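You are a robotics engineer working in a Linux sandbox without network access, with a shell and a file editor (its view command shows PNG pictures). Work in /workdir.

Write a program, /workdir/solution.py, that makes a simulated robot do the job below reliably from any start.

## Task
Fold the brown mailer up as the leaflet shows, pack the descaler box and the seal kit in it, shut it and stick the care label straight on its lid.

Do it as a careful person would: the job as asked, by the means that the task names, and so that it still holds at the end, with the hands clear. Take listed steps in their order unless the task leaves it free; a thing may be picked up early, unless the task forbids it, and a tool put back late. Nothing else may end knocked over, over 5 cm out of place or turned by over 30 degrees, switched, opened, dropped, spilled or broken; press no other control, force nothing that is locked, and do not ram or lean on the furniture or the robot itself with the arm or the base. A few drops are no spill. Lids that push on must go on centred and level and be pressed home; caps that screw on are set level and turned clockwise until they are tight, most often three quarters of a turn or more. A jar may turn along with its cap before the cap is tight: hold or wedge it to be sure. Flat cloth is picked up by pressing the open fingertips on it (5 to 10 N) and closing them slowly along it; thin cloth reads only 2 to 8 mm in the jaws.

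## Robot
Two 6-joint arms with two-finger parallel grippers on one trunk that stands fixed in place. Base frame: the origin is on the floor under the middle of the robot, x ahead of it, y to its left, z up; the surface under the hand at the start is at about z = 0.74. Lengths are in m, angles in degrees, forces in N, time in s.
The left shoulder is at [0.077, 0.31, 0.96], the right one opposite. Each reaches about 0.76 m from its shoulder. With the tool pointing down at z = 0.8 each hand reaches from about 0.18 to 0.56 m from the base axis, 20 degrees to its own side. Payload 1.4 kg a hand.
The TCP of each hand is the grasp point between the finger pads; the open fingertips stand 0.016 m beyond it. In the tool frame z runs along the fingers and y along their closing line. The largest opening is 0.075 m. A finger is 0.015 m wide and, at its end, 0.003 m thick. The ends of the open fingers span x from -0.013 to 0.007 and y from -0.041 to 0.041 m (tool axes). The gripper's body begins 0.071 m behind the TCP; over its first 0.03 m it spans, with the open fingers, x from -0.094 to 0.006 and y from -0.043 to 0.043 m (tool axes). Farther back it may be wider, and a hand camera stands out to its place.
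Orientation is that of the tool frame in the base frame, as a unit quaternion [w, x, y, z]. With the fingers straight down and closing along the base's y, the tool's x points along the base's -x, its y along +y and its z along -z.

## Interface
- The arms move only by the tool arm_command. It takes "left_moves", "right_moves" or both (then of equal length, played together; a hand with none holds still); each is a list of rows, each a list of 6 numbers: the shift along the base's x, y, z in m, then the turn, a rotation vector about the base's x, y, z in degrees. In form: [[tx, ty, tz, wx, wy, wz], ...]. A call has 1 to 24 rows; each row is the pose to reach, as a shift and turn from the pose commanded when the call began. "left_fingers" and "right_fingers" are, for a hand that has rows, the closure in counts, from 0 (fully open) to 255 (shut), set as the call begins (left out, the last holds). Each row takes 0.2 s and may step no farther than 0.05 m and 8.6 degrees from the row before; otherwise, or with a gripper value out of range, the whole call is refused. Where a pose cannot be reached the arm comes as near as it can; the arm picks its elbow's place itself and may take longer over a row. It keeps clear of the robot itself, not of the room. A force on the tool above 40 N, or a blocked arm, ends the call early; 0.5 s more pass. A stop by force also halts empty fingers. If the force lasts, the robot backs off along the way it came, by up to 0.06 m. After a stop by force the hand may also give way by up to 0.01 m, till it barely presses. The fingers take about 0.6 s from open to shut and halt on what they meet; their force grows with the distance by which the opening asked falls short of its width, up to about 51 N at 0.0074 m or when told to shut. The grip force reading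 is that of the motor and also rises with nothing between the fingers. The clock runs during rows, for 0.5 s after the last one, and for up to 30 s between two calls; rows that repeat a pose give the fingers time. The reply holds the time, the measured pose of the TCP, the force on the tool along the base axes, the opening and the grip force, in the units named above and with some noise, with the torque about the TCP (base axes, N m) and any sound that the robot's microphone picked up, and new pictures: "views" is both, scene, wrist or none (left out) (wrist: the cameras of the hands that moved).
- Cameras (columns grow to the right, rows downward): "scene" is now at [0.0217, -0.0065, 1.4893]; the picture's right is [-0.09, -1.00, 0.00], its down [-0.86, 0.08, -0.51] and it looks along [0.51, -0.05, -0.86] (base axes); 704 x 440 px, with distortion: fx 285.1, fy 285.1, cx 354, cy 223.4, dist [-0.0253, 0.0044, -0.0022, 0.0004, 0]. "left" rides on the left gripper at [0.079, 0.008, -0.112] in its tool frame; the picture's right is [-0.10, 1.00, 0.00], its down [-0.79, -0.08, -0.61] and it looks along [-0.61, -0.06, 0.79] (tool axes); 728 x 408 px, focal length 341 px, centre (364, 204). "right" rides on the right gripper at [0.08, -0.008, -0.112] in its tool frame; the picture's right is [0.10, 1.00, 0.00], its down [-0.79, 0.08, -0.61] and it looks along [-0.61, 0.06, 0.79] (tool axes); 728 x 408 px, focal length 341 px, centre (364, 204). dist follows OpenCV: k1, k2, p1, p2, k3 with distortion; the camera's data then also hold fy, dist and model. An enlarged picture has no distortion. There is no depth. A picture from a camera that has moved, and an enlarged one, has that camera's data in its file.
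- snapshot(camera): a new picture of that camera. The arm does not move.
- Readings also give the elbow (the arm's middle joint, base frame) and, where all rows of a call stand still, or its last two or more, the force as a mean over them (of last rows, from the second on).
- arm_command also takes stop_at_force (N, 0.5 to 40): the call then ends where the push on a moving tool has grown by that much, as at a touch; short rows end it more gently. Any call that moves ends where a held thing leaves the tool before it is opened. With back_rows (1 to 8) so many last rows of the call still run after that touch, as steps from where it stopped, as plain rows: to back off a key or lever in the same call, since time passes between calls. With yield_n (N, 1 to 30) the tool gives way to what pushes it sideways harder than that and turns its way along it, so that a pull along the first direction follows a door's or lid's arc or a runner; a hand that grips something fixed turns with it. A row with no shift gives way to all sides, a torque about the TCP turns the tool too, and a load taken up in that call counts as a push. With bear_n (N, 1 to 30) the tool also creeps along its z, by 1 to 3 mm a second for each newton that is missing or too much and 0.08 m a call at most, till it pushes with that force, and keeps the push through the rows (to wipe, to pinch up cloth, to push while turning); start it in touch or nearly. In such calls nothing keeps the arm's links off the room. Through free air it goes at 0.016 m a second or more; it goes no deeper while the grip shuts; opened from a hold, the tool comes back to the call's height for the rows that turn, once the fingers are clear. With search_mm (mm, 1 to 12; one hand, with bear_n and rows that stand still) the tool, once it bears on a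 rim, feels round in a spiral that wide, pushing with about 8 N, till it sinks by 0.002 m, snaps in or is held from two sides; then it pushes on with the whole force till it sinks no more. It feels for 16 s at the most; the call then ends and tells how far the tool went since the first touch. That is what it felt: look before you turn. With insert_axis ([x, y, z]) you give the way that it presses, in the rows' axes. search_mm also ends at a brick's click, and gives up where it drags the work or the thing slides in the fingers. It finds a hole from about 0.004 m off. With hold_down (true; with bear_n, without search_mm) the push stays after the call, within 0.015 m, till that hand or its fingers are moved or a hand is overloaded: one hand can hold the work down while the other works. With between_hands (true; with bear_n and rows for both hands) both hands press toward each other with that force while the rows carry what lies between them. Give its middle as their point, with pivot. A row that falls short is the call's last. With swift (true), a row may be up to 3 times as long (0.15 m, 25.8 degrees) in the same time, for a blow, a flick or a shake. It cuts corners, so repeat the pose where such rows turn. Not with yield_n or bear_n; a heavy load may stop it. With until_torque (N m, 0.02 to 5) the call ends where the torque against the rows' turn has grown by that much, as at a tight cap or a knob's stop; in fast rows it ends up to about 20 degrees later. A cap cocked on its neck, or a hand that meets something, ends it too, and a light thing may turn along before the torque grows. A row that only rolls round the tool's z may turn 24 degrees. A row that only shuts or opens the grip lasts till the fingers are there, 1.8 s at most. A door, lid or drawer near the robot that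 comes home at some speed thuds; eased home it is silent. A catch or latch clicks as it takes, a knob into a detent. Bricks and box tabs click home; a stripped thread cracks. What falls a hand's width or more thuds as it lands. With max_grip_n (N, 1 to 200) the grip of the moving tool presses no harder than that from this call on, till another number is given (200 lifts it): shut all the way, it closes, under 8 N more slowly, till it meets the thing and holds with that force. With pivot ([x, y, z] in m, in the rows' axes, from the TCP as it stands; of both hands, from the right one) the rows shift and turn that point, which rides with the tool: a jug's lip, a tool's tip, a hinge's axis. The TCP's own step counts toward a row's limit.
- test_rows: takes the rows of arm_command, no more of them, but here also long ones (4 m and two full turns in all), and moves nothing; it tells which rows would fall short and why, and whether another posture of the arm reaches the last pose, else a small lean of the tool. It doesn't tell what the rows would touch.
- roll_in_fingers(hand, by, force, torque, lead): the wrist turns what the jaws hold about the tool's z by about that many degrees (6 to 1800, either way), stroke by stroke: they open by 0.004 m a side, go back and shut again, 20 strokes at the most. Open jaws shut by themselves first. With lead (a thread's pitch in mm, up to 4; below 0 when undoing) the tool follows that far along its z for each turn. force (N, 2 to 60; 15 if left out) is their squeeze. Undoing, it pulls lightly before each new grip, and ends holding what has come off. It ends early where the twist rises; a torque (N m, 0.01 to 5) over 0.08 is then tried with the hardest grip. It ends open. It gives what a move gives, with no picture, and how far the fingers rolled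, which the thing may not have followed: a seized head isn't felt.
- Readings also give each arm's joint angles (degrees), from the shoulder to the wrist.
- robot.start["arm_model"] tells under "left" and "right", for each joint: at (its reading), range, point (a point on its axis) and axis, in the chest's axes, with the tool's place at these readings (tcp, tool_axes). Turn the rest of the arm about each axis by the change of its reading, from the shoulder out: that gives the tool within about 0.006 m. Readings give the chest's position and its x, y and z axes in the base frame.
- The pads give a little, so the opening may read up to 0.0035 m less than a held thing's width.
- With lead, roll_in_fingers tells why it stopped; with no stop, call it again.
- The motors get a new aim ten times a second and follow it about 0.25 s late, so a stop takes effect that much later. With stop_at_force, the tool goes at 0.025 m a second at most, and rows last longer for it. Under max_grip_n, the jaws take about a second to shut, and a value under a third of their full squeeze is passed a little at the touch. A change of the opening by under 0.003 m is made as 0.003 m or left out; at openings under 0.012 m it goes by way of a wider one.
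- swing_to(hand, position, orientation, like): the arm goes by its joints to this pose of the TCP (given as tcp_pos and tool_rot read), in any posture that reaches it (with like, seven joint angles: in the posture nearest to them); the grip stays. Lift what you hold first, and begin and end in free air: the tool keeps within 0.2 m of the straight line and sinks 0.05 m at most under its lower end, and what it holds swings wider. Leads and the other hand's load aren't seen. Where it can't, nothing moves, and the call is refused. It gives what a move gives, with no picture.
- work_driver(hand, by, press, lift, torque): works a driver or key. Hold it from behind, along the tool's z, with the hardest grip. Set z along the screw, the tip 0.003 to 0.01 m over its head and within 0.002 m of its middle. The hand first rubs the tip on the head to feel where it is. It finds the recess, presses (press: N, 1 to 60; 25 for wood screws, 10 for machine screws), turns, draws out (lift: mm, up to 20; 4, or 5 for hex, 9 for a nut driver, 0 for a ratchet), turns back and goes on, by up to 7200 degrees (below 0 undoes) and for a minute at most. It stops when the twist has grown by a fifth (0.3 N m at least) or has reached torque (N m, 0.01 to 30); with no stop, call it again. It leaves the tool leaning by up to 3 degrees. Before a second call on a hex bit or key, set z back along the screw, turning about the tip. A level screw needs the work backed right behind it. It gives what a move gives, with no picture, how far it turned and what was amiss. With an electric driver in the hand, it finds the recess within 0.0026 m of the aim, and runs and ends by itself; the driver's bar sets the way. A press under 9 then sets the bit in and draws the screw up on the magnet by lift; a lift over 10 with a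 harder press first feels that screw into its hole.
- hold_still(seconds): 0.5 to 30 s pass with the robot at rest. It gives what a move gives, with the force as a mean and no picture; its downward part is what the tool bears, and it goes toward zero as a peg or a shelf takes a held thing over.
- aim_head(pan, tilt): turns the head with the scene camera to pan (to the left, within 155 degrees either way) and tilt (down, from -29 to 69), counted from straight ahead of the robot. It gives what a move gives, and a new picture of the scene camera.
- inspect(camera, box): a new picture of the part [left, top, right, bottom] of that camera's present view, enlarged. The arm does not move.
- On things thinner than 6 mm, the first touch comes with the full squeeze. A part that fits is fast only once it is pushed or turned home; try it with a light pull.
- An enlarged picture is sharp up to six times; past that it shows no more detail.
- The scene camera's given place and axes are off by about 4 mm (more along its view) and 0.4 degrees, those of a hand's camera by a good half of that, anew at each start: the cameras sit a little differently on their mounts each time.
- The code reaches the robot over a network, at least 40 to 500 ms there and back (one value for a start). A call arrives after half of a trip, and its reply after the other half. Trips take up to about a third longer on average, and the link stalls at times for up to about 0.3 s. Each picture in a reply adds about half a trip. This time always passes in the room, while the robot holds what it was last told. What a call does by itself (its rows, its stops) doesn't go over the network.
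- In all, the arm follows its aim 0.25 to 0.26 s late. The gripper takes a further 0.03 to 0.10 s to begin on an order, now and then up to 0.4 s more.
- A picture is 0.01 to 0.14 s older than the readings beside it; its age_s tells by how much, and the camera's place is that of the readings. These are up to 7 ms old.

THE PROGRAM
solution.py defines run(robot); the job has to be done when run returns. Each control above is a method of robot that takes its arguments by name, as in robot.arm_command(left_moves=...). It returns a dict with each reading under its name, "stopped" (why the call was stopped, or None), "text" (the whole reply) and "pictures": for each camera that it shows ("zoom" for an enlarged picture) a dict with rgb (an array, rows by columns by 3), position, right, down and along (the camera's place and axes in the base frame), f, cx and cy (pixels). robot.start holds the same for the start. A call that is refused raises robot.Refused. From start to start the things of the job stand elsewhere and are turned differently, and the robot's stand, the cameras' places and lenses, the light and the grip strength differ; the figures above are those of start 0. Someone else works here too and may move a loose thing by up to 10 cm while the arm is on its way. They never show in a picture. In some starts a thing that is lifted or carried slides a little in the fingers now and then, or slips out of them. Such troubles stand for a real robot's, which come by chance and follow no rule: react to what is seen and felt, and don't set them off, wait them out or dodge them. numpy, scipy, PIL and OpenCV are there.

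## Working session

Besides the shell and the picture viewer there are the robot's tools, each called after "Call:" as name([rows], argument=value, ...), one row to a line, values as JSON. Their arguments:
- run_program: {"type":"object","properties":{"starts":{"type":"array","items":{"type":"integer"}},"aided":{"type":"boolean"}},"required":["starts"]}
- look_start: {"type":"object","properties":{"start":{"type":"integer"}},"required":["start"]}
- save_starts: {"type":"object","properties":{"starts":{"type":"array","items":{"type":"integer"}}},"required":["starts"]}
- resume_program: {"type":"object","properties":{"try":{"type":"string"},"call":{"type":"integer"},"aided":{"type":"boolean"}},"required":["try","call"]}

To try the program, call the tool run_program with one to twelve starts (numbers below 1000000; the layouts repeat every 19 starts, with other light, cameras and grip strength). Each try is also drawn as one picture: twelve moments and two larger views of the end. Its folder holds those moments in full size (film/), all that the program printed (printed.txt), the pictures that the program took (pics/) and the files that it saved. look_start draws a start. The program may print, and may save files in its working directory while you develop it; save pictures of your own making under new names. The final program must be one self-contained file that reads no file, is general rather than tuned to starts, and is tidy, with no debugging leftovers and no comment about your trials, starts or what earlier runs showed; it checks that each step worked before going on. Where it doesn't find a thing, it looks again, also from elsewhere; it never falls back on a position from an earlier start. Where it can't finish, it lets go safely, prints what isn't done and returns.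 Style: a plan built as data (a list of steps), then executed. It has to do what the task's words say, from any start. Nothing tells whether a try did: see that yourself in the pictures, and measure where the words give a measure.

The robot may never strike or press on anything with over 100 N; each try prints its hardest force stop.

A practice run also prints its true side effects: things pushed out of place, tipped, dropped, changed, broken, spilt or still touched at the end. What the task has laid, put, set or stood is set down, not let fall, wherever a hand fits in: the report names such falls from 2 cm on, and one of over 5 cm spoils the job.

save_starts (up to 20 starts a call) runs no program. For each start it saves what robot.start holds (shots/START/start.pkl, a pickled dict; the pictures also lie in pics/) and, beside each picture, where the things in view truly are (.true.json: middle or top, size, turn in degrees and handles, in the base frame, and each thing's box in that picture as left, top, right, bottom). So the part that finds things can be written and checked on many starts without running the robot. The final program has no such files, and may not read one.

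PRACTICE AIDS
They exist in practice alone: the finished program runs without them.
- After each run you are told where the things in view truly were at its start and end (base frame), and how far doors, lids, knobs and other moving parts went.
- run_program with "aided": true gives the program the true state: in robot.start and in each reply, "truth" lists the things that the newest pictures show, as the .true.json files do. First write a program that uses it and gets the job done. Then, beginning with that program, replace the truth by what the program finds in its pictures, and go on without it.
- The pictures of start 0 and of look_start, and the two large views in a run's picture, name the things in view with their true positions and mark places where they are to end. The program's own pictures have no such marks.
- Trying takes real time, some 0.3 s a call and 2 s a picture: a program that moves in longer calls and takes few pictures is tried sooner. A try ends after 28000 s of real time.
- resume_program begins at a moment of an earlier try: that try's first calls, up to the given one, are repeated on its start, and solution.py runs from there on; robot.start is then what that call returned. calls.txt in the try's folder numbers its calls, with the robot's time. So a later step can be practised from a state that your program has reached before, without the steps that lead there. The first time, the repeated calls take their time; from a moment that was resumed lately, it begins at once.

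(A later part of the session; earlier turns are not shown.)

Call:
run_program(starts=[0,10,11,12], aided=true)

```text
start 0: the program ran to its end; ended at 1365 s after 508 calls; force stops 0; side effects: none; picture: runs/092_start0/film.png
truly, at the start (base frame, m): brown mailer middle [0.326, -0.061, 0.741], turned -56.0 degrees; descaler box middle [0.409, 0.203, 0.757], turned -75.0 degrees; brown mailer inside top [0.329, -0.058, 0.742], turned -56.0 degrees; seal kit middle [0.489, 0.228, 0.757], turned -70.0 degrees; care label middle [0.295, -0.404, 0.815], turned -91.0 degrees; brown mailer front wall middle [0.264, -0.102, 0.741], turned to 0.0 degrees (shut 90.0, open 0.0); brown mailer right front ear middle [0.32, -0.183, 0.741], turned to -0.0 degrees (shut 90.0, open 0.0); brown mailer right outer wall middle [0.387, -0.152, 0.741], turned to -0.0 degrees (shut 90.0, open 0.0); brown mailer right wall top middle [0.405, -0.178, 0.741], turned to -0.0 degrees (shut 90.0, open 0.0); brown mailer right inner wall middle [0.422, -0.203, 0.741], turned to -0.0 degrees (shut 90.0, open 0.0); brown mailer right back ear middle [0.441, -0.101, 0.741], turned to 0.0 degrees (shut 90.0, open 0.0); brown mailer back wall middle [0.388, -0.019, 0.741], turned to -0.0 degrees (shut 90.0, open 0.0); brown mailer left front ear middle [0.21, -0.02, 0.741], turned to -0.0 degrees (shut 90.0, open 0.0); brown mailer left outer wall middle [0.264, 0.03, 0.741], turned to -0.0 degrees (shut 90.0, open 0.0); brown mailer left back ear middle [0.331, 0.062, 0.741], turned to 0.0 degrees (shut 90.0, open 0.0); brown mailer left wall top middle [0.247, 0.056, 0.741], turned to -0.0 degrees (shut 90.0, open 0.0)
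truly, at the end (base frame, m): brown mailer middle [0.382, 0.001, 0.741], turned -80.0 degrees; brown mailer inside top [0.386, 0.002, 0.742], turned -80.0 degrees; seal kit middle [0.377, 0.027, 0.751], turned 11.0 degrees; care label middle [0.393, -0.018, 0.799], turned -82.0 degrees; label feeder middle [0.355, -0.405, 0.777], turned -91.0 degrees; trim ring middle [0.481, 0.44, 0.758], turned -90.0 degrees; trim ring middle [0.481, 0.37, 0.758], turned -90.0 degrees; panel dial middle [0.529, 0.44, 0.756], turned -90.0 degrees; panel dial rack middle [0.521, 0.405, 0.749], turned -90.0 degrees; panel dial middle [0.529, 0.37, 0.756], turned -90.0 degrees; care set board middle [0.442, 0.246, 0.744], turned -73.0 degrees; display bezel middle [0.569, 0.405, 0.753], turned -90.0 degrees; fascia middle [0.641, 0.5, 0.76], turned -90.0 degrees; brown mailer left wall top middle [0.369, 0.079, 0.799], turned to 96.0 degrees (shut 90.0, open 0.0); brown mailer left outer wall middle [0.369, 0.081, 0.77], turned to 89.6 degrees (shut 90.0, open 0.0); brown mailer left front ear middle [0.343, 0.074, 0.768], turned to 89.9 degrees (shut 90.0, open 0.0)
truly, parts that move: brown mailer front wall turns from 90 (shut) to 0 (open) degrees: 0 at the start, 0 to 156.4 on the way, 89.3 at the end; brown mailer right front ear turns from 90 (shut) to 0 (open) degrees: -0 at the start, -40.1 to 169.4 on the way, 89.9 at the end; brown mailer right outer wall turns from 90 (shut) to 0 (open) degrees: -0 at the start, -0.3 to 90.5 on the way, 89.6 at the end; brown mailer right wall top turns from 90 (shut) to 0 (open) degrees: -0 at the start, -0 to 102.9 on the way, 94.6 at the end; brown mailer right inner wall turns from 90 (shut) to 0 (open) degrees: -0 at the start, -0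 to 109 on the way, 84.7 at the end; brown mailer right back ear turns from 90 (shut) to 0 (open) degrees: 0 at the start, -18.7 to 168.7 on the way, 90 at the end; brown mailer back wall turns from 90 (shut) to 0 (open) degrees: -0 at the start, -0 to 149.1 on the way, 91.1 at the end; brown mailer left front ear turns from 90 (shut) to 0 (open) degrees: -0 at the start, -40.1 to 171.8 on the way, 89.9 at the end
ar 73 in fold in the right lid wing
  #420 brown mailer [-21.  22.   0.] near 97 in fold in the right lid wing
  #420 descaler box [-28.  20.   0.] near 71 in fold in the right lid wing
  #420 seal kit [-13.  23.   0.] near 69 in fold in the right lid wing
  #467 brown mailer [8. 1. 0.] near 96 in stick the label on the lid
  #467 descaler box [11.  1.  0.] near 70 in stick the label on the lid

===============================================================================================================================================================================================================================================================================================================================================================================================================================================================================================================================================================================================================================================================================================================================================================================================================================================================================================================================================================================================================================================================================================================================================================================================================================================================================================================================================================================================================================================================================================================================================================================================================================================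=============================================================================================================================================================================================================================================================================================================================
 DONE calls 508 real 968 sim 1365.2 clicks 2 retries [] box [382.   1. -80.] seal [-26.  -0.  11.] y91 t0 desc [29.  3. 11.] y90 t0 care [21.  8. 59.] y-2 t3 rwt=95 riw=85 lwt=96 rlw=98 liw=83 llw=98

start 10: the program ran to its end; ended at 1314 s after 577 calls; force stops 0; side effects: none; picture: runs/092_start10/film.png
truly, at the start (base frame, m): brown mailer middle [0.319, -0.005, 0.741], turned -75.0 degrees; descaler box middle [0.353, 0.281, 0.757], turned -157.0 degrees; brown mailer inside top [0.323, -0.004, 0.742], turned -75.0 degrees; seal kit middle [0.389, 0.205, 0.757], turned -152.0 degrees; care label middle [0.416, -0.363, 0.815], turned -79.0 degrees; brown mailer left wall top middle [0.282, 0.132, 0.741], turned to -0.0 degrees (shut 90.0, open 0.0); brown mailer left outer wall middle [0.29, 0.101, 0.741], turned to -0.0 degrees (shut 90.0, open 0.0); brown mailer left inner wall middle [0.274, 0.161, 0.741], turned to -0.0 degrees (shut 90.0, open 0.0); brown mailer left back ear middle [0.364, 0.109, 0.741], turned to 0.0 degrees (shut 90.0, open 0.0); brown mailer right front ear middle [0.274, -0.119, 0.741], turned to -0.0 degrees (shut 90.0, open 0.0); brown mailer front wall middle [0.247, -0.024, 0.741], turned to 0.0 degrees (shut 90.0, open 0.0); brown mailer left front ear middle [0.223, 0.071, 0.741], turned to -0.0 degrees (shut 90.0, open 0.0); care set board middle [0.371, 0.243, 0.744], turned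 -154.0 degrees; brown mailer right outer wall middle [0.348, -0.111, 0.741], turned to -0.0 degrees (shut 90.0, open 0.0); brown mailer left lid wing middle [0.439, 0.125, 0.741], turned to 0.0 degrees (shut 90.0, open 0.0); brown mailer right wall top middle [0.356, -0.141, 0.741], turned to -0.0 degrees (shut 90.0, open 0.0)
truly, at the end (base frame, m): brown mailer middle [0.399, -0.072, 0.741], turned -92.0 degrees; descaler box middle [0.349, 0.286, 0.757], turned -156.0 degrees; brown mailer inside top [0.403, -0.072, 0.742], turned -92.0 degrees; seal kit middle [0.383, 0.216, 0.757], turned -145.0 degrees; care label middle [0.416, -0.363, 0.815], turned -79.0 degrees; brown mailer right lid wing middle [0.442, -0.168, 0.844], turned to -4.8 degrees (shut 90.0, open 0.0); brown mailer right inner wall middle [0.392, -0.243, 0.748], turned to 12.1 degrees (shut 90.0, open 0.0); brown mailer left lid wing middle [0.448, 0.02, 0.844], turned to 0.0 degrees (shut 90.0, open 0.0); brown mailer right wall top middle [0.393, -0.213, 0.741], turned to 2.0 degrees (shut 90.0, open 0.0); brown mailer left wall top middle [0.402, 0.006, 0.799], turned to 92.1 degrees (shut 90.0, open 0.0); brown mailer right front ear middle [0.37, -0.149, 0.768], turned to 92.5 degrees (shut 90.0, open 0.0); brown mailer right outer wall middle [0.394, -0.182, 0.741], turned to -0.0 degrees (shut 90.0, open 0.0); brown mailer left outer wall middle [0.402, 0.009, 0.77], turned to 89.5 degrees (shut 90.0, open 0.0); brown mailer left front ear middle [0.377, 0.007, 0.768], turned to 89.4 degrees (shut 90.0, open 0.0); brown mailer right back ear middle [0.422, -0.151, 0.768], turned to 92.7 degrees (shut 90.0, open 0.0); brown mailer left inner wall middle [0.402, 0.004, 0.771], turned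 to 87.1 degrees (shut 90.0, open 0.0)
truly, parts that move: brown mailer left wall top turns from 90 (shut) to 0 (open) degrees: -0 at the start, -0 to 101.8 on the way, 92.1 at the end; brown mailer left outer wall turns from 90 (shut) to 0 (open) degrees: -0 at the start, -0.6 to 90.5 on the way, 89.5 at the end; brown mailer left inner wall turns from 90 (shut) to 0 (open) degrees: -0 at the start, -0 to 109.5 on the way, 87.1 at the end; brown mailer left back ear turns from 90 (shut) to 0 (open) degrees: 0 at the start, -27.5 to 164.5 on the way, 89.4 at the end; brown mailer right front ear turns from 90 (shut) to 0 (open) degrees: -0 at the start, -36.2 to 167.8 on the way, 92.5 at the end; brown mailer front wall turns from 90 (shut) to 0 (open) degrees: 0 at the start, 0 to 155.4 on the way, 90.9 at the end; brown mailer left front ear turns from 90 (shut) to 0 (open) degrees: -0 at the start, -36.3 to 169.1 on the way, 89.4 at the end; brown mailer right outer wall turns from 90 (shut) to 0 (open) degrees: -0 at the start, -0.3 to 0.8 on the way, -0 at the end
#523 brown mailer [-11.  -4. -11.] near 83 in roll the right side wall
  #526 brown mailer [9. 3. 5.] near 79 in roll the right side wall
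  #572 brown mailer [-13.  -4. -12.] near 83 in roll the right side wall
  #575 brown mailer [8. 1. 5.] near 79 in roll the right side wall

============================================================================================================================================================================================================================================================================================================================================================================================================================================================================================================================================================================================================================================================================================================================================================================================================================================================================================================================================================================================================================================================================================================================================================================================================================================================================================================================================================================================================================================================================================================================================================================================================================================================================================================================================================================================================================================================================================================================================================================
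 TROUBLE in [22] roll the right side wall: its tab does not click into the floor calls 577 real 942 sim 1314.4 clicks 1 retries ['245 pry up the front wall', '528 roll the right side wall'] box [399. -72. -92.] seal [-287.  -26.   17.] y-53 t0 desc [-356.  -62.   17.] y-64 t0 care [290.  27.  75.] y13 t0 riw=12 rlw=-5

start 11: the program ran to its end; ended at 1196 s after 494 calls; force stops 0; side effects: none; picture: runs/092_start11/film.png
truly, at the start (base frame, m): brown mailer middle [0.279, 0.106, 0.741], turned -106.0 degrees; descaler box middle [0.337, 0.342, 0.758], turned -89.0 degrees; brown mailer inside top [0.283, 0.105, 0.742], turned -106.0 degrees; seal kit middle [0.421, 0.347, 0.758], turned -84.0 degrees; care label middle [0.308, -0.315, 0.815], turned -71.0 degrees; brown mailer right wall top middle [0.241, -0.03, 0.741], turned to -0.0 degrees (shut 90.0, open 0.0); brown mailer right inner wall middle [0.232, -0.059, 0.741], turned to -0.0 degrees (shut 90.0, open 0.0); brown mailer right outer wall middle [0.249, 0.001, 0.741], turned to -0.0 degrees (shut 90.0, open 0.0); brown mailer right back ear middle [0.323, -0.008, 0.741], turned to -0.0 degrees (shut 90.0, open 0.0); care set board middle [0.379, 0.344, 0.745], turned -87.0 degrees; brown mailer left inner wall middle [0.326, 0.272, 0.741], turned to -0.0 degrees (shut 90.0, open 0.0); brown mailer left wall top middle [0.318, 0.242, 0.741], turned to -0.1 degrees (shut 90.0, open 0.0); brown mailer right front ear middle [0.182, 0.032, 0.741], turned to 0.0 degrees (shut 90.0, open 0.0); brown mailer left outer wall middle [0.309, 0.212, 0.741], turned to 0.0 degrees (shut 90.0, open 0.0); brown mailer right lid wing middle [0.397, -0.025, 0.741], turned to -0.0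 degrees (shut 90.0, open 0.0); brown mailer left front ear middle [0.236, 0.221, 0.741], turned to -0.0 degrees (shut 90.0, open 0.0)
truly, at the end (base frame, m): brown mailer middle [0.405, 0.053, 0.741], turned -81.0 degrees; seal kit middle [0.402, 0.08, 0.751], turned -172.0 degrees; care label middle [0.405, 0.033, 0.798], turned -84.0 degrees; care set board middle [0.379, 0.375, 0.744], turned -87.0 degrees; label feeder middle [0.365, -0.296, 0.777], turned -71.0 degrees; trim ring middle [0.481, 0.52, 0.758], turned -90.0 degrees; trim ring middle [0.481, 0.59, 0.758], turned -90.0 degrees; panel dial middle [0.529, 0.52, 0.756], turned -90.0 degrees; panel dial rack middle [0.521, 0.555, 0.749], turned -90.0 degrees; panel dial middle [0.529, 0.59, 0.756], turned -90.0 degrees; display bezel middle [0.569, 0.555, 0.753], turned -90.0 degrees; brown mailer left wall top middle [0.393, 0.13, 0.799], turned to 94.8 degrees (shut 90.0, open 0.0); brown mailer left front ear middle [0.367, 0.126, 0.768], turned to 89.9 degrees (shut 90.0, open 0.0); brown mailer left outer wall middle [0.392, 0.133, 0.77], turned to 89.6 degrees (shut 90.0, open 0.0); brown mailer left inner wall middle [0.393, 0.128, 0.77], turned to 84.4 degrees (shut 90.0, open 0.0); brown mailer left lid wing middle [0.395, 0.122, 0.776], turned to 97.6 degrees (shut 90.0, open 0.0)
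truly, parts that move: brown mailer right wall top turns from 90 (shut) to 0 (open) degrees: -0 at the start, -0 to 102.8 on the way, 94.3 at the end; brown mailer right inner wall turns from 90 (shut) to 0 (open) degrees: -0 at the start, -0 to 113.3 on the way, 85 at the end; brown mailer right outer wall turns from 90 (shut) to 0 (open) degrees: -0 at the start, -0.4 to 90.5 on the way, 89.6 at the end; brown mailer right back ear turns from 90 (shut) to 0 (open) degrees: -0 at the start, -25.5 to 165.1 on the way, 90 at the end; brown mailer left inner wall turns from 90 (shut) to 0 (open) degrees: -0 at the start, -0 to 112.6 on the way, 84.4 at the end; brown mailer left wall top turns from 90 (shut) to 0 (open) degrees: -0.1 at the start, -0.1 to 96.9 on the way, 94.8 at the end; brown mailer right front ear turns from 90 (shut) to 0 (open) degrees: 0 at the start, -20.7 to 172 on the way, 89.9 at the end; brown mailer left outer wall turns from 90 (shut) to 0 (open) degrees: 0 at the start, -0.3 to 90.5 on the way, 89.6 at the end
ake room for folding the walls
  #343 brown mailer [-12. -17.   0.] near 95 in make room for packing and shutting
  #453 brown mailer [27.  1.  0.] near 95 in stick the label on the lid
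  #453 descaler box [35.  2.  0.] near 66 in stick the label on the lid
  #453 seal kit [21.  1.  0.] near 68 in stick the label on the lid
  #480 care label [ 0. -1. -8.] near 99 in stick the label on the lid

============================================================================================================================================================================================================================================================================================================================================================================================================================================================================================================================================================================================================================================================================================================================================================================================================================================================================================================================================================================================================================================================================================================================================================================================================================================================================================================================================================================================================================================================================================================================================================================================================================================================================================================================================================================================================================================================================================================================================================================
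 DONE calls 494 real 887 sim 1196.2 clicks 2 retries [] box [405.  53. -81.] seal [-27.   1.  11.] y-91 t0 desc [29. -1. 11.] y-91 t0 care [20. -3. 58.] y-3 t3 llw=98 lwt=95 liw=84 rlw=98 rwt=94 riw=85

start 12: the program ran to its end; ended at 780 s after 324 calls; force stops 0; side effects: cs box is still touched; cs box front is still touched; picture: runs/092_start12/film.png
truly, at the start (base frame, m): brown mailer middle [0.467, -0.096, 0.741], turned -123.0 degrees; descaler box middle [0.576, 0.266, 0.757], turned -173.0 degrees; brown mailer inside top [0.47, -0.098, 0.742], turned -123.0 degrees; seal kit middle [0.589, 0.183, 0.757], turned -168.0 degrees; care label middle [0.466, -0.467, 0.815], turned -83.0 degrees; brown mailer right front ear middle [0.352, -0.139, 0.741], turned to -0.0 degrees (shut 90.0, open 0.0); brown mailer right wall top middle [0.39, -0.215, 0.741], turned to -0.0 degrees (shut 90.0, open 0.0); brown mailer right inner wall middle [0.374, -0.24, 0.741], turned to -0.0 degrees (shut 90.0, open 0.0); brown mailer right outer wall middle [0.407, -0.188, 0.741], turned to -0.0 degrees (shut 90.0, open 0.0); brown mailer front wall middle [0.404, -0.055, 0.741], turned to 0.0 degrees (shut 90.0, open 0.0); brown mailer right back ear middle [0.475, -0.218, 0.741], turned to 0.0 degrees (shut 90.0, open 0.0); brown mailer back wall middle [0.53, -0.136, 0.741], turned to -0.0 degrees (shut 90.0, open 0.0); brown mailer left front ear middle [0.458, 0.026, 0.741], turned to -0.0 degrees (shut 90.0, open 0.0); brown mailer right lid wing middle [0.542, -0.256, 0.741], turned to 0.0 degrees (shut 90.0, open 0.0); brown mailer left outer wall middle [0.526, -0.003, 0.741], turned to -0.0 degrees (shut 90.0, open 0.0); brown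 mailer lid middle [0.592, -0.176, 0.741], turned to -0.0 degrees (shut 90.0, open 0.0)
truly, at the end (base frame, m): brown mailer middle [0.402, -0.085, 0.741], turned -89.0 degrees; brown mailer inside top [0.406, -0.085, 0.742], turned -89.0 degrees; seal kit middle [0.589, 0.183, 0.757], turned -168.0 degrees; care label middle [0.466, -0.467, 0.815], turned -83.0 degrees; brown mailer front wall middle [0.355, -0.086, 0.77], turned to 88.0 degrees (shut 90.0, open 0.0); brown mailer left front ear middle [0.372, -0.007, 0.769], turned to 89.4 degrees (shut 90.0, open 0.0); brown mailer left inner wall middle [0.4, -0.009, 0.77], turned to 85.6 degrees (shut 90.0, open 0.0); brown mailer left outer wall middle [0.4, -0.004, 0.77], turned to 89.5 degrees (shut 90.0, open 0.0); brown mailer back wall middle [0.449, -0.083, 0.77], turned to 88.1 degrees (shut 90.0, open 0.0); brown mailer left back ear middle [0.427, -0.005, 0.769], turned to 89.4 degrees (shut 90.0, open 0.0); brown mailer right front ear middle [0.376, -0.162, 0.769], turned to 95.8 degrees (shut 90.0, open 0.0); brown mailer right back ear middle [0.431, -0.16, 0.769], turned to 96.2 degrees (shut 90.0, open 0.0); brown mailer lid middle [0.451, -0.083, 0.844], turned to -0.3 degrees (shut 90.0, open 0.0); brown mailer right inner wall middle [0.406, -0.256, 0.748], turned to 8.5 degrees (shut 90.0, open 0.0); brown mailer right lid wing middle [0.456, -0.177, 0.844], turned to -7.8 degrees (shut 90.0, open 0.0); brown mailer left lid wing middle [0.449, 0.01, 0.844], turned to 0.0 degrees (shut 90.0, open 0.0)
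truly, parts that move: brown mailer right front ear turns from 90 (shut) to 0 (open) degrees: -0 at the start, -28.4 to 168 on the way, 95.8 at the end; brown mailer right wall top turns from 90 (shut) to 0 (open) degrees: -0 at the start, -0 to 19.1 on the way, 5.4 at the end; brown mailer right inner wall turns from 90 (shut) to 0 (open) degrees: -0 at the start, -0 to 24.9 on the way, 8.5 at the end; brown mailer right outer wall turns from 90 (shut) to 0 (open) degrees: -0 at the start, -0.3 to 1.5 on the way, 0.1 at the end; brown mailer front wall turns from 90 (shut) to 0 (open) degrees: 0 at the start, 0 to 153.6 on the way, 88 at the end; brown mailer right back ear turns from 90 (shut) to 0 (open) degrees: 0 at the start, -14.6 to 167.3 on the way, 96.2 at the end; brown mailer back wall turns from 90 (shut) to 0 (open) degrees: -0 at the start, -0 to 147.9 on the way, 88.1 at the end; brown mailer left front ear turns from 90 (shut) to 0 (open) degrees: -0 at the start, -28.4 to 169.3 on the way, 89.4 at the end
4.2 -88.2] e[-0.7  0.8  0.8] s0.19 rfe=73/96 rlw=109/-8
  #321 [400.3 -84.3 -88.1] e[-1.7  0.7  0.9] s0.08 rfe=71/96 rlw=72/-8
  #323 [400.3 -84.4 -88.1] e[-1.7  0.6  0.9] s0.14 rfe=71/96 rlw=90/-8
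MOVED
  #196 brown mailer [  1. -51.   0.] near 117 in make room for folding the walls

============================================================================================================================================================================================================================================================================================================================================================================================================================================================================================================================================================================================================================================================================================================================================================================================================================================================================================================================================================================================================================================================================================================================================================================================================================================================================================================================================================================================================================================================================================================================================================================================================================================================================================================================================================================================================================================================================================================================================================================
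 TROUBLE in [22] roll the right side wall: the mailer is not to be seen calls 324 real 604 sim 770.5 clicks 1 retries ['303 roll the right side wall'] box [402. -85. -89.] seal [-265.  192.   17.] y-79 t0 desc [-348.  180.   17.] y-84 t0 care [383.  57.  75.] y6 t0 rfe=96 rbe=96 rlw=-8 rwt=5 riw=8 lwt=94 liw=86
```

```bash
cd /workdir; ls; ls src; wc -l src/*.py; ls runs | tail -30; cat mk.sh
```

```text
__pycache__
b.sh
exp
last.sh
lib
mk.sh
pics
runs
scratch
shots
solution.py
src
start0
tools
a_geometry.py
b_arm.py
c_motion.py
d_vision.py
e_moves.py
f_room.py
g_job.py
z_dev.py
   222 src/a_geometry.py
   138 src/b_arm.py
   215 src/c_motion.py
   295 src/d_vision.py
   467 src/e_moves.py
   222 src/f_room.py
   476 src/g_job.py
   118 src/z_dev.py
  2153 total
079_start0
080_start0
081_start0
082_start0
083_start0
084_start0
084_start1
084_start2
084_start4
085_start1
086_start1
087_start1
088_start0
088_start10
088_start4
088_start6
088_start7
088_start8
089_start8
090_start11
090_start12
090_start13
090_start15
090_start16
090_start17
091_start16
092_start0
092_start10
092_start11
092_start12
#!/bin/bash
# mk.sh [resume.pkl] [from] [until] [experiment.py]  -> development solution.py
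cd /workdir; cat src/[a-y]_*.py src/z_dev.py > solution.py
python3 - "$1" "$2" "$3" >> solution.py <<'P'
import sys; print(f"RESUME, FROM, UNTIL, PAD = {sys.argv[1]!r}, {sys.argv[2]!r}, {sys.argv[3]!r}, {__import__("os").environ.get("PAD", 0)}")
P
[ -n "$4" ] && cat "$4" >> solution.py
python3 -c "exec(open('/workdir/solution.py').read())"
```

```bash
cd /workdir; cat src/g_job.py
```

```text
# ---------------------------------------------------------------- the job

PARKED = Way((470, 270, 190), aim())
TABLE_AREA = grid([190, 780], [-560, 560], [0])
ANYWHERE = vec(450, 0, BOARD.height), 650
HEAD_AIMS = (0, 60), (-15, 55), (15, 55), (0, 68)
PINKNESS = {"descaler box": -1, "seal kit": 1}
# Postures from which a hand camera looks at the blank: yaw, tilt, lean and the camera's height.
VIEWS = ((0, 15, -10, 240), (60, 35, 5, 220), (20, 0, -25, 200), (100, 10, -25, 210), (-30, 30, 0, 210),
         (130, 25, 10, 220), (80, -15, 0, 210), (30, -10, 15, 220), (0, 40, -20, 190), (90, 35, -15, 200),
         (-40, 15, -20, 200), (45, 20, -30, 200))


Holder = namedtuple("Holder", "side hold frame")


class Job:
    def __init__(self, robot):
        self.rig = Rig(robot)
        self.head = self.scene = self.table = self.room = self.goods = self.frame = self.holder = self.stages = self.placed = None
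        self.scene_error, self.angles, self.locked, self.shoved = np.zeros(6), {}, set(), False

    def attempt(self, step):
        """Does a step; after trouble the hands back off, the mailer is sought again and the step is done once more."""
        try:
            step.action(self, *step.arguments)
        except Trouble as trouble:
            print(f"Trying again to {step.task}, as {trouble}.")
            self.back_off()
            if self.angles:
                self.look()
                self.slide(self.stages)
                self.take_places()
            else:
                self.survey()
            step.action(self, *step.arguments)

    def back_off(self):
        """Lets go, draws both hands back along their fingers and parks them."""
        self.holder = None
        for side in HAND:
            tcp, tool, _ = self.rig.state(side, AHEAD)
            here, back = (Way(*for_hand(Way(tcp + tool @ (FINGERTIP - distance * Z), tool), side)[:2]) for distance in (0, 60))
            if here.at[2] < 190:
                with suppress(Trouble):
                    self.rig.play([move(side, [here], min(self.rig.opening(side) + 8, OPEN), wait=2, grip=200), move(side, [back], step=10)], AHEAD)
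        self.park()

    # Looking

    def zoom(self, points):
        pixels, size = self.scene.project(points), self.scene.rgb.shape[1::-1]
        box = np.clip([pixels.min(0) - 6, pixels.max(0) + 6], 0, size).astype(int).ravel().tolist()
        return View.of(self.rig.call("inspect", camera="scene", box=box)["pictures"]["zoom"]).moved(self.scene_error)

    def close_up(self, frame, *angle_sets):
        corners = np.vstack([face for angles in angle_sets for face in mailer_faces(frame, angles)])
        return self.zoom(np.vstack([corners + shift for shift in grid([-15, 15], [-15, 15], [0])]))

    def park(self, *sides):
        for side in sides or HAND:
            if self.rig.state(side, AHEAD)[0][2] < 125:
                with suppress(OutOfReach):
                    self.rig.play([move(side, [110])], AHEAD)
            self.rig.travel(side, PARKED, AHEAD)

    def in_plain_view(self, points):
        """Which of these points are on the table and not behind a forearm or the label, whose white can pass for the table."""
        blinds = [(at, 50) for side in HAND for at in np.linspace(*self.rig.arms[side].chain(self.rig.read_joints(side))[0][2:4], 7)]
        if self.angles.get("lid", 0) > 80:
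            blinds += [(self.frame.out(LABEL_ON_LID + u * X), 34) for u in (-24, 0, 24)]
        rays = (points - self.scene.place) / np.linalg.norm(points - self.scene.place, axis=1, keepdims=True)
        behind = [np.linalg.norm(np.cross(rays, at - self.scene.place), axis=1) < radius for at, radius in blinds]
        return self.room.on_table(points) & ~np.any(behind, 0)

    def look(self, aims=()):
        """Measures where the mailer lies and how the creases stand that were meant to move; seeks it if it has been moved."""
        expected = {**self.angles, **{name: aims[name].usual for name in aims}}
        for _ in range(4):
            before, view = self.frame, self.close_up(self.frame, self.angles, expected)
            self.frame, angles, fill = find_mailer(view, self.table, self.in_plain_view, before, expected, list(aims), self.locked)
            if fill < .2:
                self.frame = find_moved_mailer(self.zoom(TABLE_AREA), self.table, self.in_plain_view, before, self.angles)
            elif self.frame.gap_to(before) < 15:
                self.angles = angles
                return
        raise Trouble("the mailer is not to be seen")

    def aim_head(self, pan, tilt):
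        if self.head != (pan, tilt):
            self.head = pan, tilt
            self.scene = View.of(self.rig.call("aim_head", pan=pan, tilt=tilt)["pictures"]["scene"])
            self.table = table_hue(self.scene)

    def survey(self):
        """Finds the blank and everything that stands about it."""
        self.park()
        for head in HEAD_AIMS:
            self.aim_head(*head)
            wide = self.zoom(TABLE_AREA)
            blank = find_blank(wide, self.table)
            if blank.share > .45:
                break
        else:
            raise Trouble("the blank is not to be seen")
        self.frame = blank.frame
        self.map_room(wide)
        self.look()

    def map_room(self, view):
        found = [find_goods(view, self.table, pinkness, *ANYWHERE) for pinkness in PINKNESS.values()]
        self.goods, label = [each.frame for each in found if each.share > .35], find_label(view, self.table)
        self.room = Room(view, self.table, mailer_faces(self.frame, self.angles), self.goods, label.frame if label.share > .6 else None)

    def seek(self, what, find, least_share):
        """Looks over the table for a thing, and again with the head turned where it is not found."""
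        home = self.head
        for head in (home, *HEAD_AIMS):
            self.aim_head(*head)
            found = find(self.zoom(TABLE_AREA))
            if found.share > least_share:
                self.aim_head(*home)
                return found.frame
            self.park()
        raise Trouble(f"the {what} is not to be seen")

    def hand_view(self, side):
        return self.rig.arms[side].true_view(self.rig.hand_view(side), self.rig.read_joints(side))

    def true_up_scene_camera(self):
        """The blank's known shape tells how the scene camera is tilted."""
        view = self.close_up(self.frame, {})
        fit = fit_rim(lit_warmth(view), .06, lambda values: (view.moved(values[3:]), mailer_faces(Frame(*values[:3]), {})),
                      np.r_[self.frame.pose, np.zeros(6)], vec(50, 50, 10, 3, 3, 4, .3, .3, .3), (4, 3))
        self.scene_error = fit.values[3:]
        self.survey()

    def calibrate(self, count):
        """Each hand camera looks at the blank from several sides, which shows where the hand truly is."""
        for side in HAND:
            arm = self.rig.arms[side]
            for _ in range(3):
                before, errors, sightings = self.frame, arm.errors, list(arm.sightings)
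                self.sight_blank(side, count)
                self.park(side)
                self.look()
                if self.frame.gap_to(before) < 2 and len(arm.sightings) - len(sightings) >= count / 2:
                    break
                arm.errors, arm.sightings = errors, sightings
                self.survey()
            else:
                raise Trouble(f"the {HAND[side]} hand camera does not show the blank")

    def sight_blank(self, side, count):
        arm, seen = self.rig.arms[side], 0
        middle = AHEAD.into(self.frame.out(BLANK_MIDDLE)) * (side, 1, 1)
        for *posture, height in VIEWS:
            tool = aim(*posture)
            sight_line = tool @ (-.35, 0, .94)
            tip = middle + sight_line * height / sight_line[2] - tool @ (80, 0, -128)
            ways = [Way(tip + shift, tool) for shift in ((0, 0, 0), (30, -25, 0), (60, -50, 0), (0, 30, 0))]
            ways = [way for way in ways if self.room.hand_margins(arm, poses_of([move(side, [way])], side), AHEAD).min() > 8]
            if ways and seen < count:
                self.rig.travel(side, ways[0], AHEAD)
                seen += arm.sight(self.rig.hand_view(side), self.rig.read_joints(side), mailer_faces(self.frame, {}))

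    # Making room

    def shove_board(self, stages):
        """The board with the goods is pushed a little aside where it lies on the blank or crowds the work."""
        arms = self.rig.arms
        edge = len(self.goods) == 2 and not self.shoved and self.room.edge_to_shove(arms, board_under(self.goods), self.frame, stages)
        if edge:
            pin = min((pin_down(RIGHT, AHEAD.into(self.frame.out((u, v, 0))), lean) for u, v in ((30, 0), (110, 0), (40, 130))
                       for lean in (0, -22)), key=lambda moves: self.room.hand_strain(arms, moves, AHEAD))
            self.rig.go_and_play(pin[:2], AHEAD)
            self.shoved = True
            self.rig.go_and_play(self.room.best_shove(arms, edge)[1], edge)
            self.rig.play(pin[2:], AHEAD)
            self.survey()

    def slide(self, stages):
        """Slides the mailer to where the hands have room for the next of these stages."""
        self.stages = stages
        for _ in range(3):
            goal, least = self.room.work_place(self.rig.arms, stages, self.frame)

            def good_enough():
                return self.room.work_strain(self.rig.arms, stages, self.frame) < max(1.15 * least + .25, .8) or self.frame.gap_to(goal) < 5

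            if good_enough() or self.rolled_walls() == 1:
                break
            self.release()
            for _ in range(10):
                before = self.frame
                self.slide_toward(goal, stages[0].rim)
                if good_enough() or self.frame.gap_to(before) < 2:
                    break
            if self.angles:
                self.take_places()
            else:
                self.survey()
        self.placed = self.frame

    def slide_toward(self, goal, rim):
        if self.rolled_walls():
            self.rig.go_and_play(carrying(self.frame, goal, -30), self.frame)
            self.frame = goal
        else:
            path = self.room.slide_path(rim, self.frame, goal)
            path = path[:max(2, sum(self.frame.gap_to(frame) < 70 for frame in path))]
            self.rig.go_and_play(self.room.best_stroke(self.rig.arms, path, not self.angles), AHEAD)
            self.frame = path[-1]
        self.look()

    def take_places(self):
        for side in HAND:
            self.rig.travel(side, resting(), self.frame)

    # Folding

    def hold(self, side, hold):
        """Has one hand hold the mailer down, and sets it anew wherever the mailer has shifted."""
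        for _ in range(3):
            if self.frame.gap_to(self.placed) > 20:
                self.slide(self.stages)
            if self.holder and self.holder[:2] == (side, hold) and self.frame.gap_to(self.holder.frame) < 4:
                return
            self.release()
            self.rig.play(hold_down(side, hold), self.frame)
            self.holder = Holder(side, hold, self.frame)
            self.look()

    def release(self):
        if self.holder:
            self.rig.play(let_go(*self.holder[:2]), self.holder.frame)
            self.holder = None
            self.look()

    def fold(self, side, script, hold, aims):
        """One hand works on the card while the other holds it, till its creases stand within their aims."""
        if script is pry_front and self.room.front_overhang(self.frame) > 0:
            script = lift_overhanging_front
        for _ in range(3):
            self.hold(-side, hold)
            self.rig.play(script(side), self.frame)
            self.look(aims)
            amiss = [name for name, aim in aims.items() if not aim.least <= self.angles[name] <= aim.most]
            if not amiss:
                return
        raise Trouble(f"the {amiss[0]} does not stay where it was folded")

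    def roll(self, side):
        """Rolls a side wall over the ears until its tab is heard to click home."""
        self.hold(-side, IN_TRAY)
        clicks = self.rig.clicks
        self.rig.play(roll_side_wall(side), self.frame)
        for grip in (10, 15, 15, 22):
            self.rig.play(drag_side_wall(side, grip), self.frame)
            if self.rig.clicks > clicks:
                break
            self.release()
        self.rig.play(leave_side_wall(side), self.frame)
        if self.rig.clicks == clicks:
            raise Trouble("its tab does not click into the floor")
        self.locked.update(["front wall", "back wall"], (part(name, side) for name in SIDE_WALL))
        self.angles = {**self.angles, **dict.fromkeys(self.locked, 90)}
        self.look()

    def rolled_walls(self):
        return sum(part("outer wall", side) in self.locked for side in HAND)

    def shut(self, side):
        """Shuts the lid, and feels by the pressing finger that nothing holds it up."""
        self.hold(-side, ON_WALL_TOP)
        self.rig.play(shut_lid(side), self.frame)
        for push in (5, 16):
            self.rig.play(press_lid(side, push), self.frame)
            if shut := self.rig.height_over_aim(side) < 4.5:
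                break
        self.rig.play(leave_lid(side), self.frame)
        self.look({"lid": Aim(85, 90, 100), "tuck flap": Aim(72, 90, 200)})
        if not shut or self.angles["lid"] < 83 or self.angles["tuck flap"] < 72:
            raise Trouble("the lid does not stay shut")

    # Packing

    def lies_in_tray(self, name):
        """Where one of the goods lies in the tray, in the mailer's frame, if it does."""
        view = self.close_up(self.frame, self.angles)
        front_wall = dict(zip(PANELS, mailer_faces(self.frame, self.angles)))["front wall"]
        found = find_goods(view, self.table, PINKNESS[name], self.frame.origin + 2 * HALF_CARD * Z, 70,
                           hidden=cv2.dilate(cover(view, [front_wall]), np.ones((7, 7))))
        return self.frame.into(found.frame.origin) if found.share > .25 else None

    def pack(self, name, u):
        self.release()
        for _ in range(4):
            if self.frame.gap_to(self.placed) > 20:
                self.slide(self.stages)
            way_back = self.pick_up(name)
            if not way_back:
                continue
            try:
                self.rig.play(bring_goods(LEFT, u), self.frame)
                self.rig.play(put_goods(LEFT, u), self.frame)
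            except Trouble:
                self.park(LEFT)
                self.rig.go_and_play(*way_back)
                raise
            self.look()
            if self.lies_in_tray(name) is not None:
                return
        raise Trouble(f"the {name} could not be put into the tray")

    def pick_up(self, name):
        """Returns the moves that would put it back, with their frame, if the hand has got hold of it."""
        def awkwardness(frame, lean):
            return self.room.hand_strain(self.rig.arms, take_goods(LEFT, BOARD.height, lean), frame, True) + lean / 20

        self.park(LEFT)
        goods = self.seek(name, lambda view: find_goods(view, self.table, PINKNESS[name], *ANYWHERE), .35)
        frame, lean = min(((goods.shifted(0, 0, way), lean) for way in (90, -90) for lean in (-33, -27, -21)),
                          key=lambda choice: awkwardness(*choice))
        self.rig.go_and_play([move(LEFT, [over_goods(100, lean), over_goods(45, lean)], 66)], frame)
        found = find_goods(self.hand_view(LEFT), self.table, PINKNESS[name], frame.origin + BOARD.height * Z, 40, 6)
        if found.share < .4 or np.linalg.norm(found.frame.origin - frame.origin) > 25:
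            return None
        frame = Frame(*found.frame.origin[:2], frame.yaw + wrap(found.frame.yaw + 90 - frame.yaw, 180))
        bottom = BOARD.height * (found.bottom > 2)
        self.rig.play(take_goods(LEFT, bottom, lean), frame)
        return self.rig.opening(LEFT) > 40 and (put_goods_back(LEFT, bottom, lean), frame)

    def square_goods(self):
        """Goods that lie close to a side wall would stop the lid's wing."""
        for name in PINKNESS:
            for _ in range(3):
                place = self.lies_in_tray(name)
                if place is None:
                    raise Trouble(f"the {name} is not in the tray")
                if abs(place[0]) < 35:
                    break
                self.rig.play(nudge_goods(LEFT if place[0] > 0 else RIGHT), self.frame)
                self.look()

    # Labelling

    def stick_label(self):
        self.release()
        for _ in range(4):
            self.park()
            label = self.seek("care label", lambda view: find_label(view, self.table), .65)
            grip, place = self.room.label_grip_and_place(self.rig.arms, label, self.frame)
            if self.frame.gap_to(place) > 8:
                self.rig.go_and_play(carrying(self.frame, place), self.frame)
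                self.frame = place
                self.park()
                self.look()
            if self.peel_label(grip, label):
                self.rig.go_and_play(grip.lay(LABEL_ON_LID), self.frame)
                self.park(RIGHT)
                return
        raise Trouble("the label could not be taken off its feeder")

    def peel_label(self, grip, label):
        self.rig.go_and_play(grip.approach(FEEDER.height * Z), label)
        found = refind_label(self.hand_view(RIGHT), label, FEEDER.height, 5)
        if found.share < .45 or found.frame.gap_to(label) > 20:
            self.rig.play([move(RIGHT, [140])], label)
            return False
        self.rig.play(grip.peel(found.bottom * Z), found.frame)
        left = refind_label(self.hand_view(RIGHT), found.frame, found.bottom, 1)
        return left.share < .5 or left.frame.gap_to(found.frame) > 10

    def press_label(self):
        def label_on_lid():
            self.look()
            found = refind_label(self.close_up(self.frame, self.angles), self.frame.shifted(*LABEL_ON_LID[:2]), LABEL_ON_LID[2], .1)
            at, askew = self.frame.into(found.frame.origin) + LABEL_ON_LID[2] * Z, wrap(found.frame.yaw - self.frame.yaw)
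            if found.share < .4 or abs(askew) > 6 or (np.abs(at[:2]) > (35, 22)).any():
                raise Trouble("the label does not lie straight on the lid")
            return at

        self.rig.play(press_label(LEFT, label_on_lid()), self.frame)
        label_on_lid()


SIDE_WALL = ("front ear", "back ear", "outer wall", "wall top", "inner wall")
Step = namedtuple("Step", "task action arguments moves", defaults=((), []))
Aim = namedtuple("Aim", "least usual most")


def folding(task, side, script, hold, aims):
    """A fold by one hand; aims give the least, the usual and the greatest angle for the creases that move."""
    aims = {name if name in PANELS else part(name, side): Aim(*aim) for name, aim in aims.items()}
    return Step(task, Job.fold, (side, script, hold, aims), script(side) + hold_down(-side, hold))


def rolling(task, side):
    return Step(task, Job.roll, (side,), roll_side_wall(side) + hold_down(-side, IN_TRAY))


def packing(task, name, u):
    return Step(task, Job.pack, (name, u), put_goods(LEFT, u))


def stage(rim, steps):
    """What these steps take up on the table, and every pose that they take the hands through."""
    return Stage(rim, {side: poses_of([each for step in steps for each in step.moves], side) for side in HAND})


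ANY = (-90, 0, 200)
RAISING = [
    folding("pry up the left side flap", LEFT, pry_side, ON_FLOOR, {"inner wall": (8, 14, 40)}),
    folding("pry up the right side flap", RIGHT, pry_side, ON_FLOOR, {"inner wall": (8, 14, 40)}),
    folding("pry up the front wall", RIGHT, pry_front, ON_FLOOR, {"front wall": (8, 16, 40)}),
    folding("pry up the right lid wing", RIGHT, pry_wing, ON_FLOOR, {"lid wing": (8, 14, 40)}),
    folding("raise the lid", RIGHT, raise_lid, BEFORE_LID, {"back wall": (10, 34, 60)}),
    folding("fold up the back wall", RIGHT, crease_back_wall, ON_OUTER_WALL,
            {"back wall": (65, 90, 110), "lid": ANY, "lid wing": (-90, 27, 90), "left back ear": (-90, -15, 90), "right back ear": (-90, -15, 90)}),
    folding("straighten the right lid wing", RIGHT, straighten_wing, ON_OUTER_WALL, {"lid wing": (-25, -8, 8), "back wall": (50, 90, 110), "lid": ANY}),
]
WALLING = [
    folding("fold up the front wall", RIGHT, crease_front_wall, ON_OUTER_WALL, {"front wall": (70, 90, 110), "left front ear": (-90, -20, 90), "right front ear": (-90, -20, 90)}),
    folding("fold in the right back ear", RIGHT, fold_back_ear, ON_OUTER_WALL, {"back ear": (70, 95, 130), "back wall": (50, 78, 110)}),
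    folding("fold in the right front ear", RIGHT, fold_front_ear, ON_OUTER_WALL, {"front ear": (70, 95, 130), "front wall": (50, 84, 110)}),
    folding("fold in the left back ear", LEFT, fold_back_ear, ON_OUTER_WALL, {"back ear": (70, 95, 130), "back wall": (50, 78, 110)}),
    folding("fold in the left front ear", LEFT, fold_front_ear, ON_OUTER_WALL, {"front ear": (70, 95, 130), "front wall": (50, 84, 110)}),
    folding("set the back wall upright", LEFT, right_back_wall, ON_OUTER_WALL, {"back wall": (50, 87, 110), "lid": ANY}),
    rolling("roll the left side wall", LEFT),
    rolling("roll the right side wall", RIGHT),
]
CLOSING = [
    packing("pack the descaler box", "descaler box", -28),
    packing("pack the seal kit", "seal kit", 28),
    Step("square the goods in the tray", Job.square_goods),
    folding("turn the left lid wing forward", LEFT, start_wing, ON_WALL_TOP, {"lid wing": (22, 54, 125), "lid": ANY}),
    folding("fold in the left lid wing", LEFT, fold_wing, ON_WALL_TOP, {"lid wing": (80, 97, 125), "lid": ANY}),
    folding("turn the right lid wing forward", RIGHT, start_wing, ON_WALL_TOP, {"lid wing": (22, 54, 125), "lid": ANY}),
    folding("fold in the right lid wing", RIGHT, fold_wing, ON_WALL_TOP, {"lid wing": (80, 97, 125), "lid": ANY}),
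    folding("crease the tuck flap", RIGHT, crease_tuck_flap, ON_WALL_TOP, {"tuck flap": (20, 44, 90), "lid": ANY}),
    Step("shut the lid", Job.shut, (RIGHT,), shut_lid(RIGHT) + leave_lid(RIGHT) + hold_down(LEFT, ON_WALL_TOP)),
]
STAGES = [stage(BLANK_RIM, RAISING), stage(LID_UP_RIM, WALLING), stage(TRAY_RIM, CLOSING)]
PLAN = [
    Step("find the blank", Job.survey),
    Step("true up the scene camera", Job.true_up_scene_camera),
    Step("measure the arms roughly", Job.calibrate, (4,)),
    Step("clear the board out of the way", Job.shove_board, (STAGES[1:2],)),
    Step("slide the blank to where both hands reach it", Job.slide, (STAGES,)),
    Step("measure the arms", Job.calibrate, (8,)),
    Step("bring the hands to the blank", Job.take_places),
    *RAISING,
    Step("make room for folding the walls", Job.slide, (STAGES[1:],)),
    *WALLING,
    Step("make room for packing and shutting", Job.slide, (STAGES[2:],)),
    *CLOSING,
    Step("stick the label on the lid", Job.stick_label),
    Step("press the label on", Job.press_label),
    Step("take the hands away", Job.park),
]


def run(robot):
    job = Job(robot)
    for number, step in enumerate(PLAN):
        try:
            job.attempt(step)
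        except (Trouble, ValueError, cv2.error) as trouble:
            with suppress(Trouble):
                job.back_off()
            print(f"Stopped, as {trouble}. Not done: {'; '.join(step.task for step in PLAN[number:])}.")
            return
    print("The mailer is folded, packed, shut and labelled.")
```

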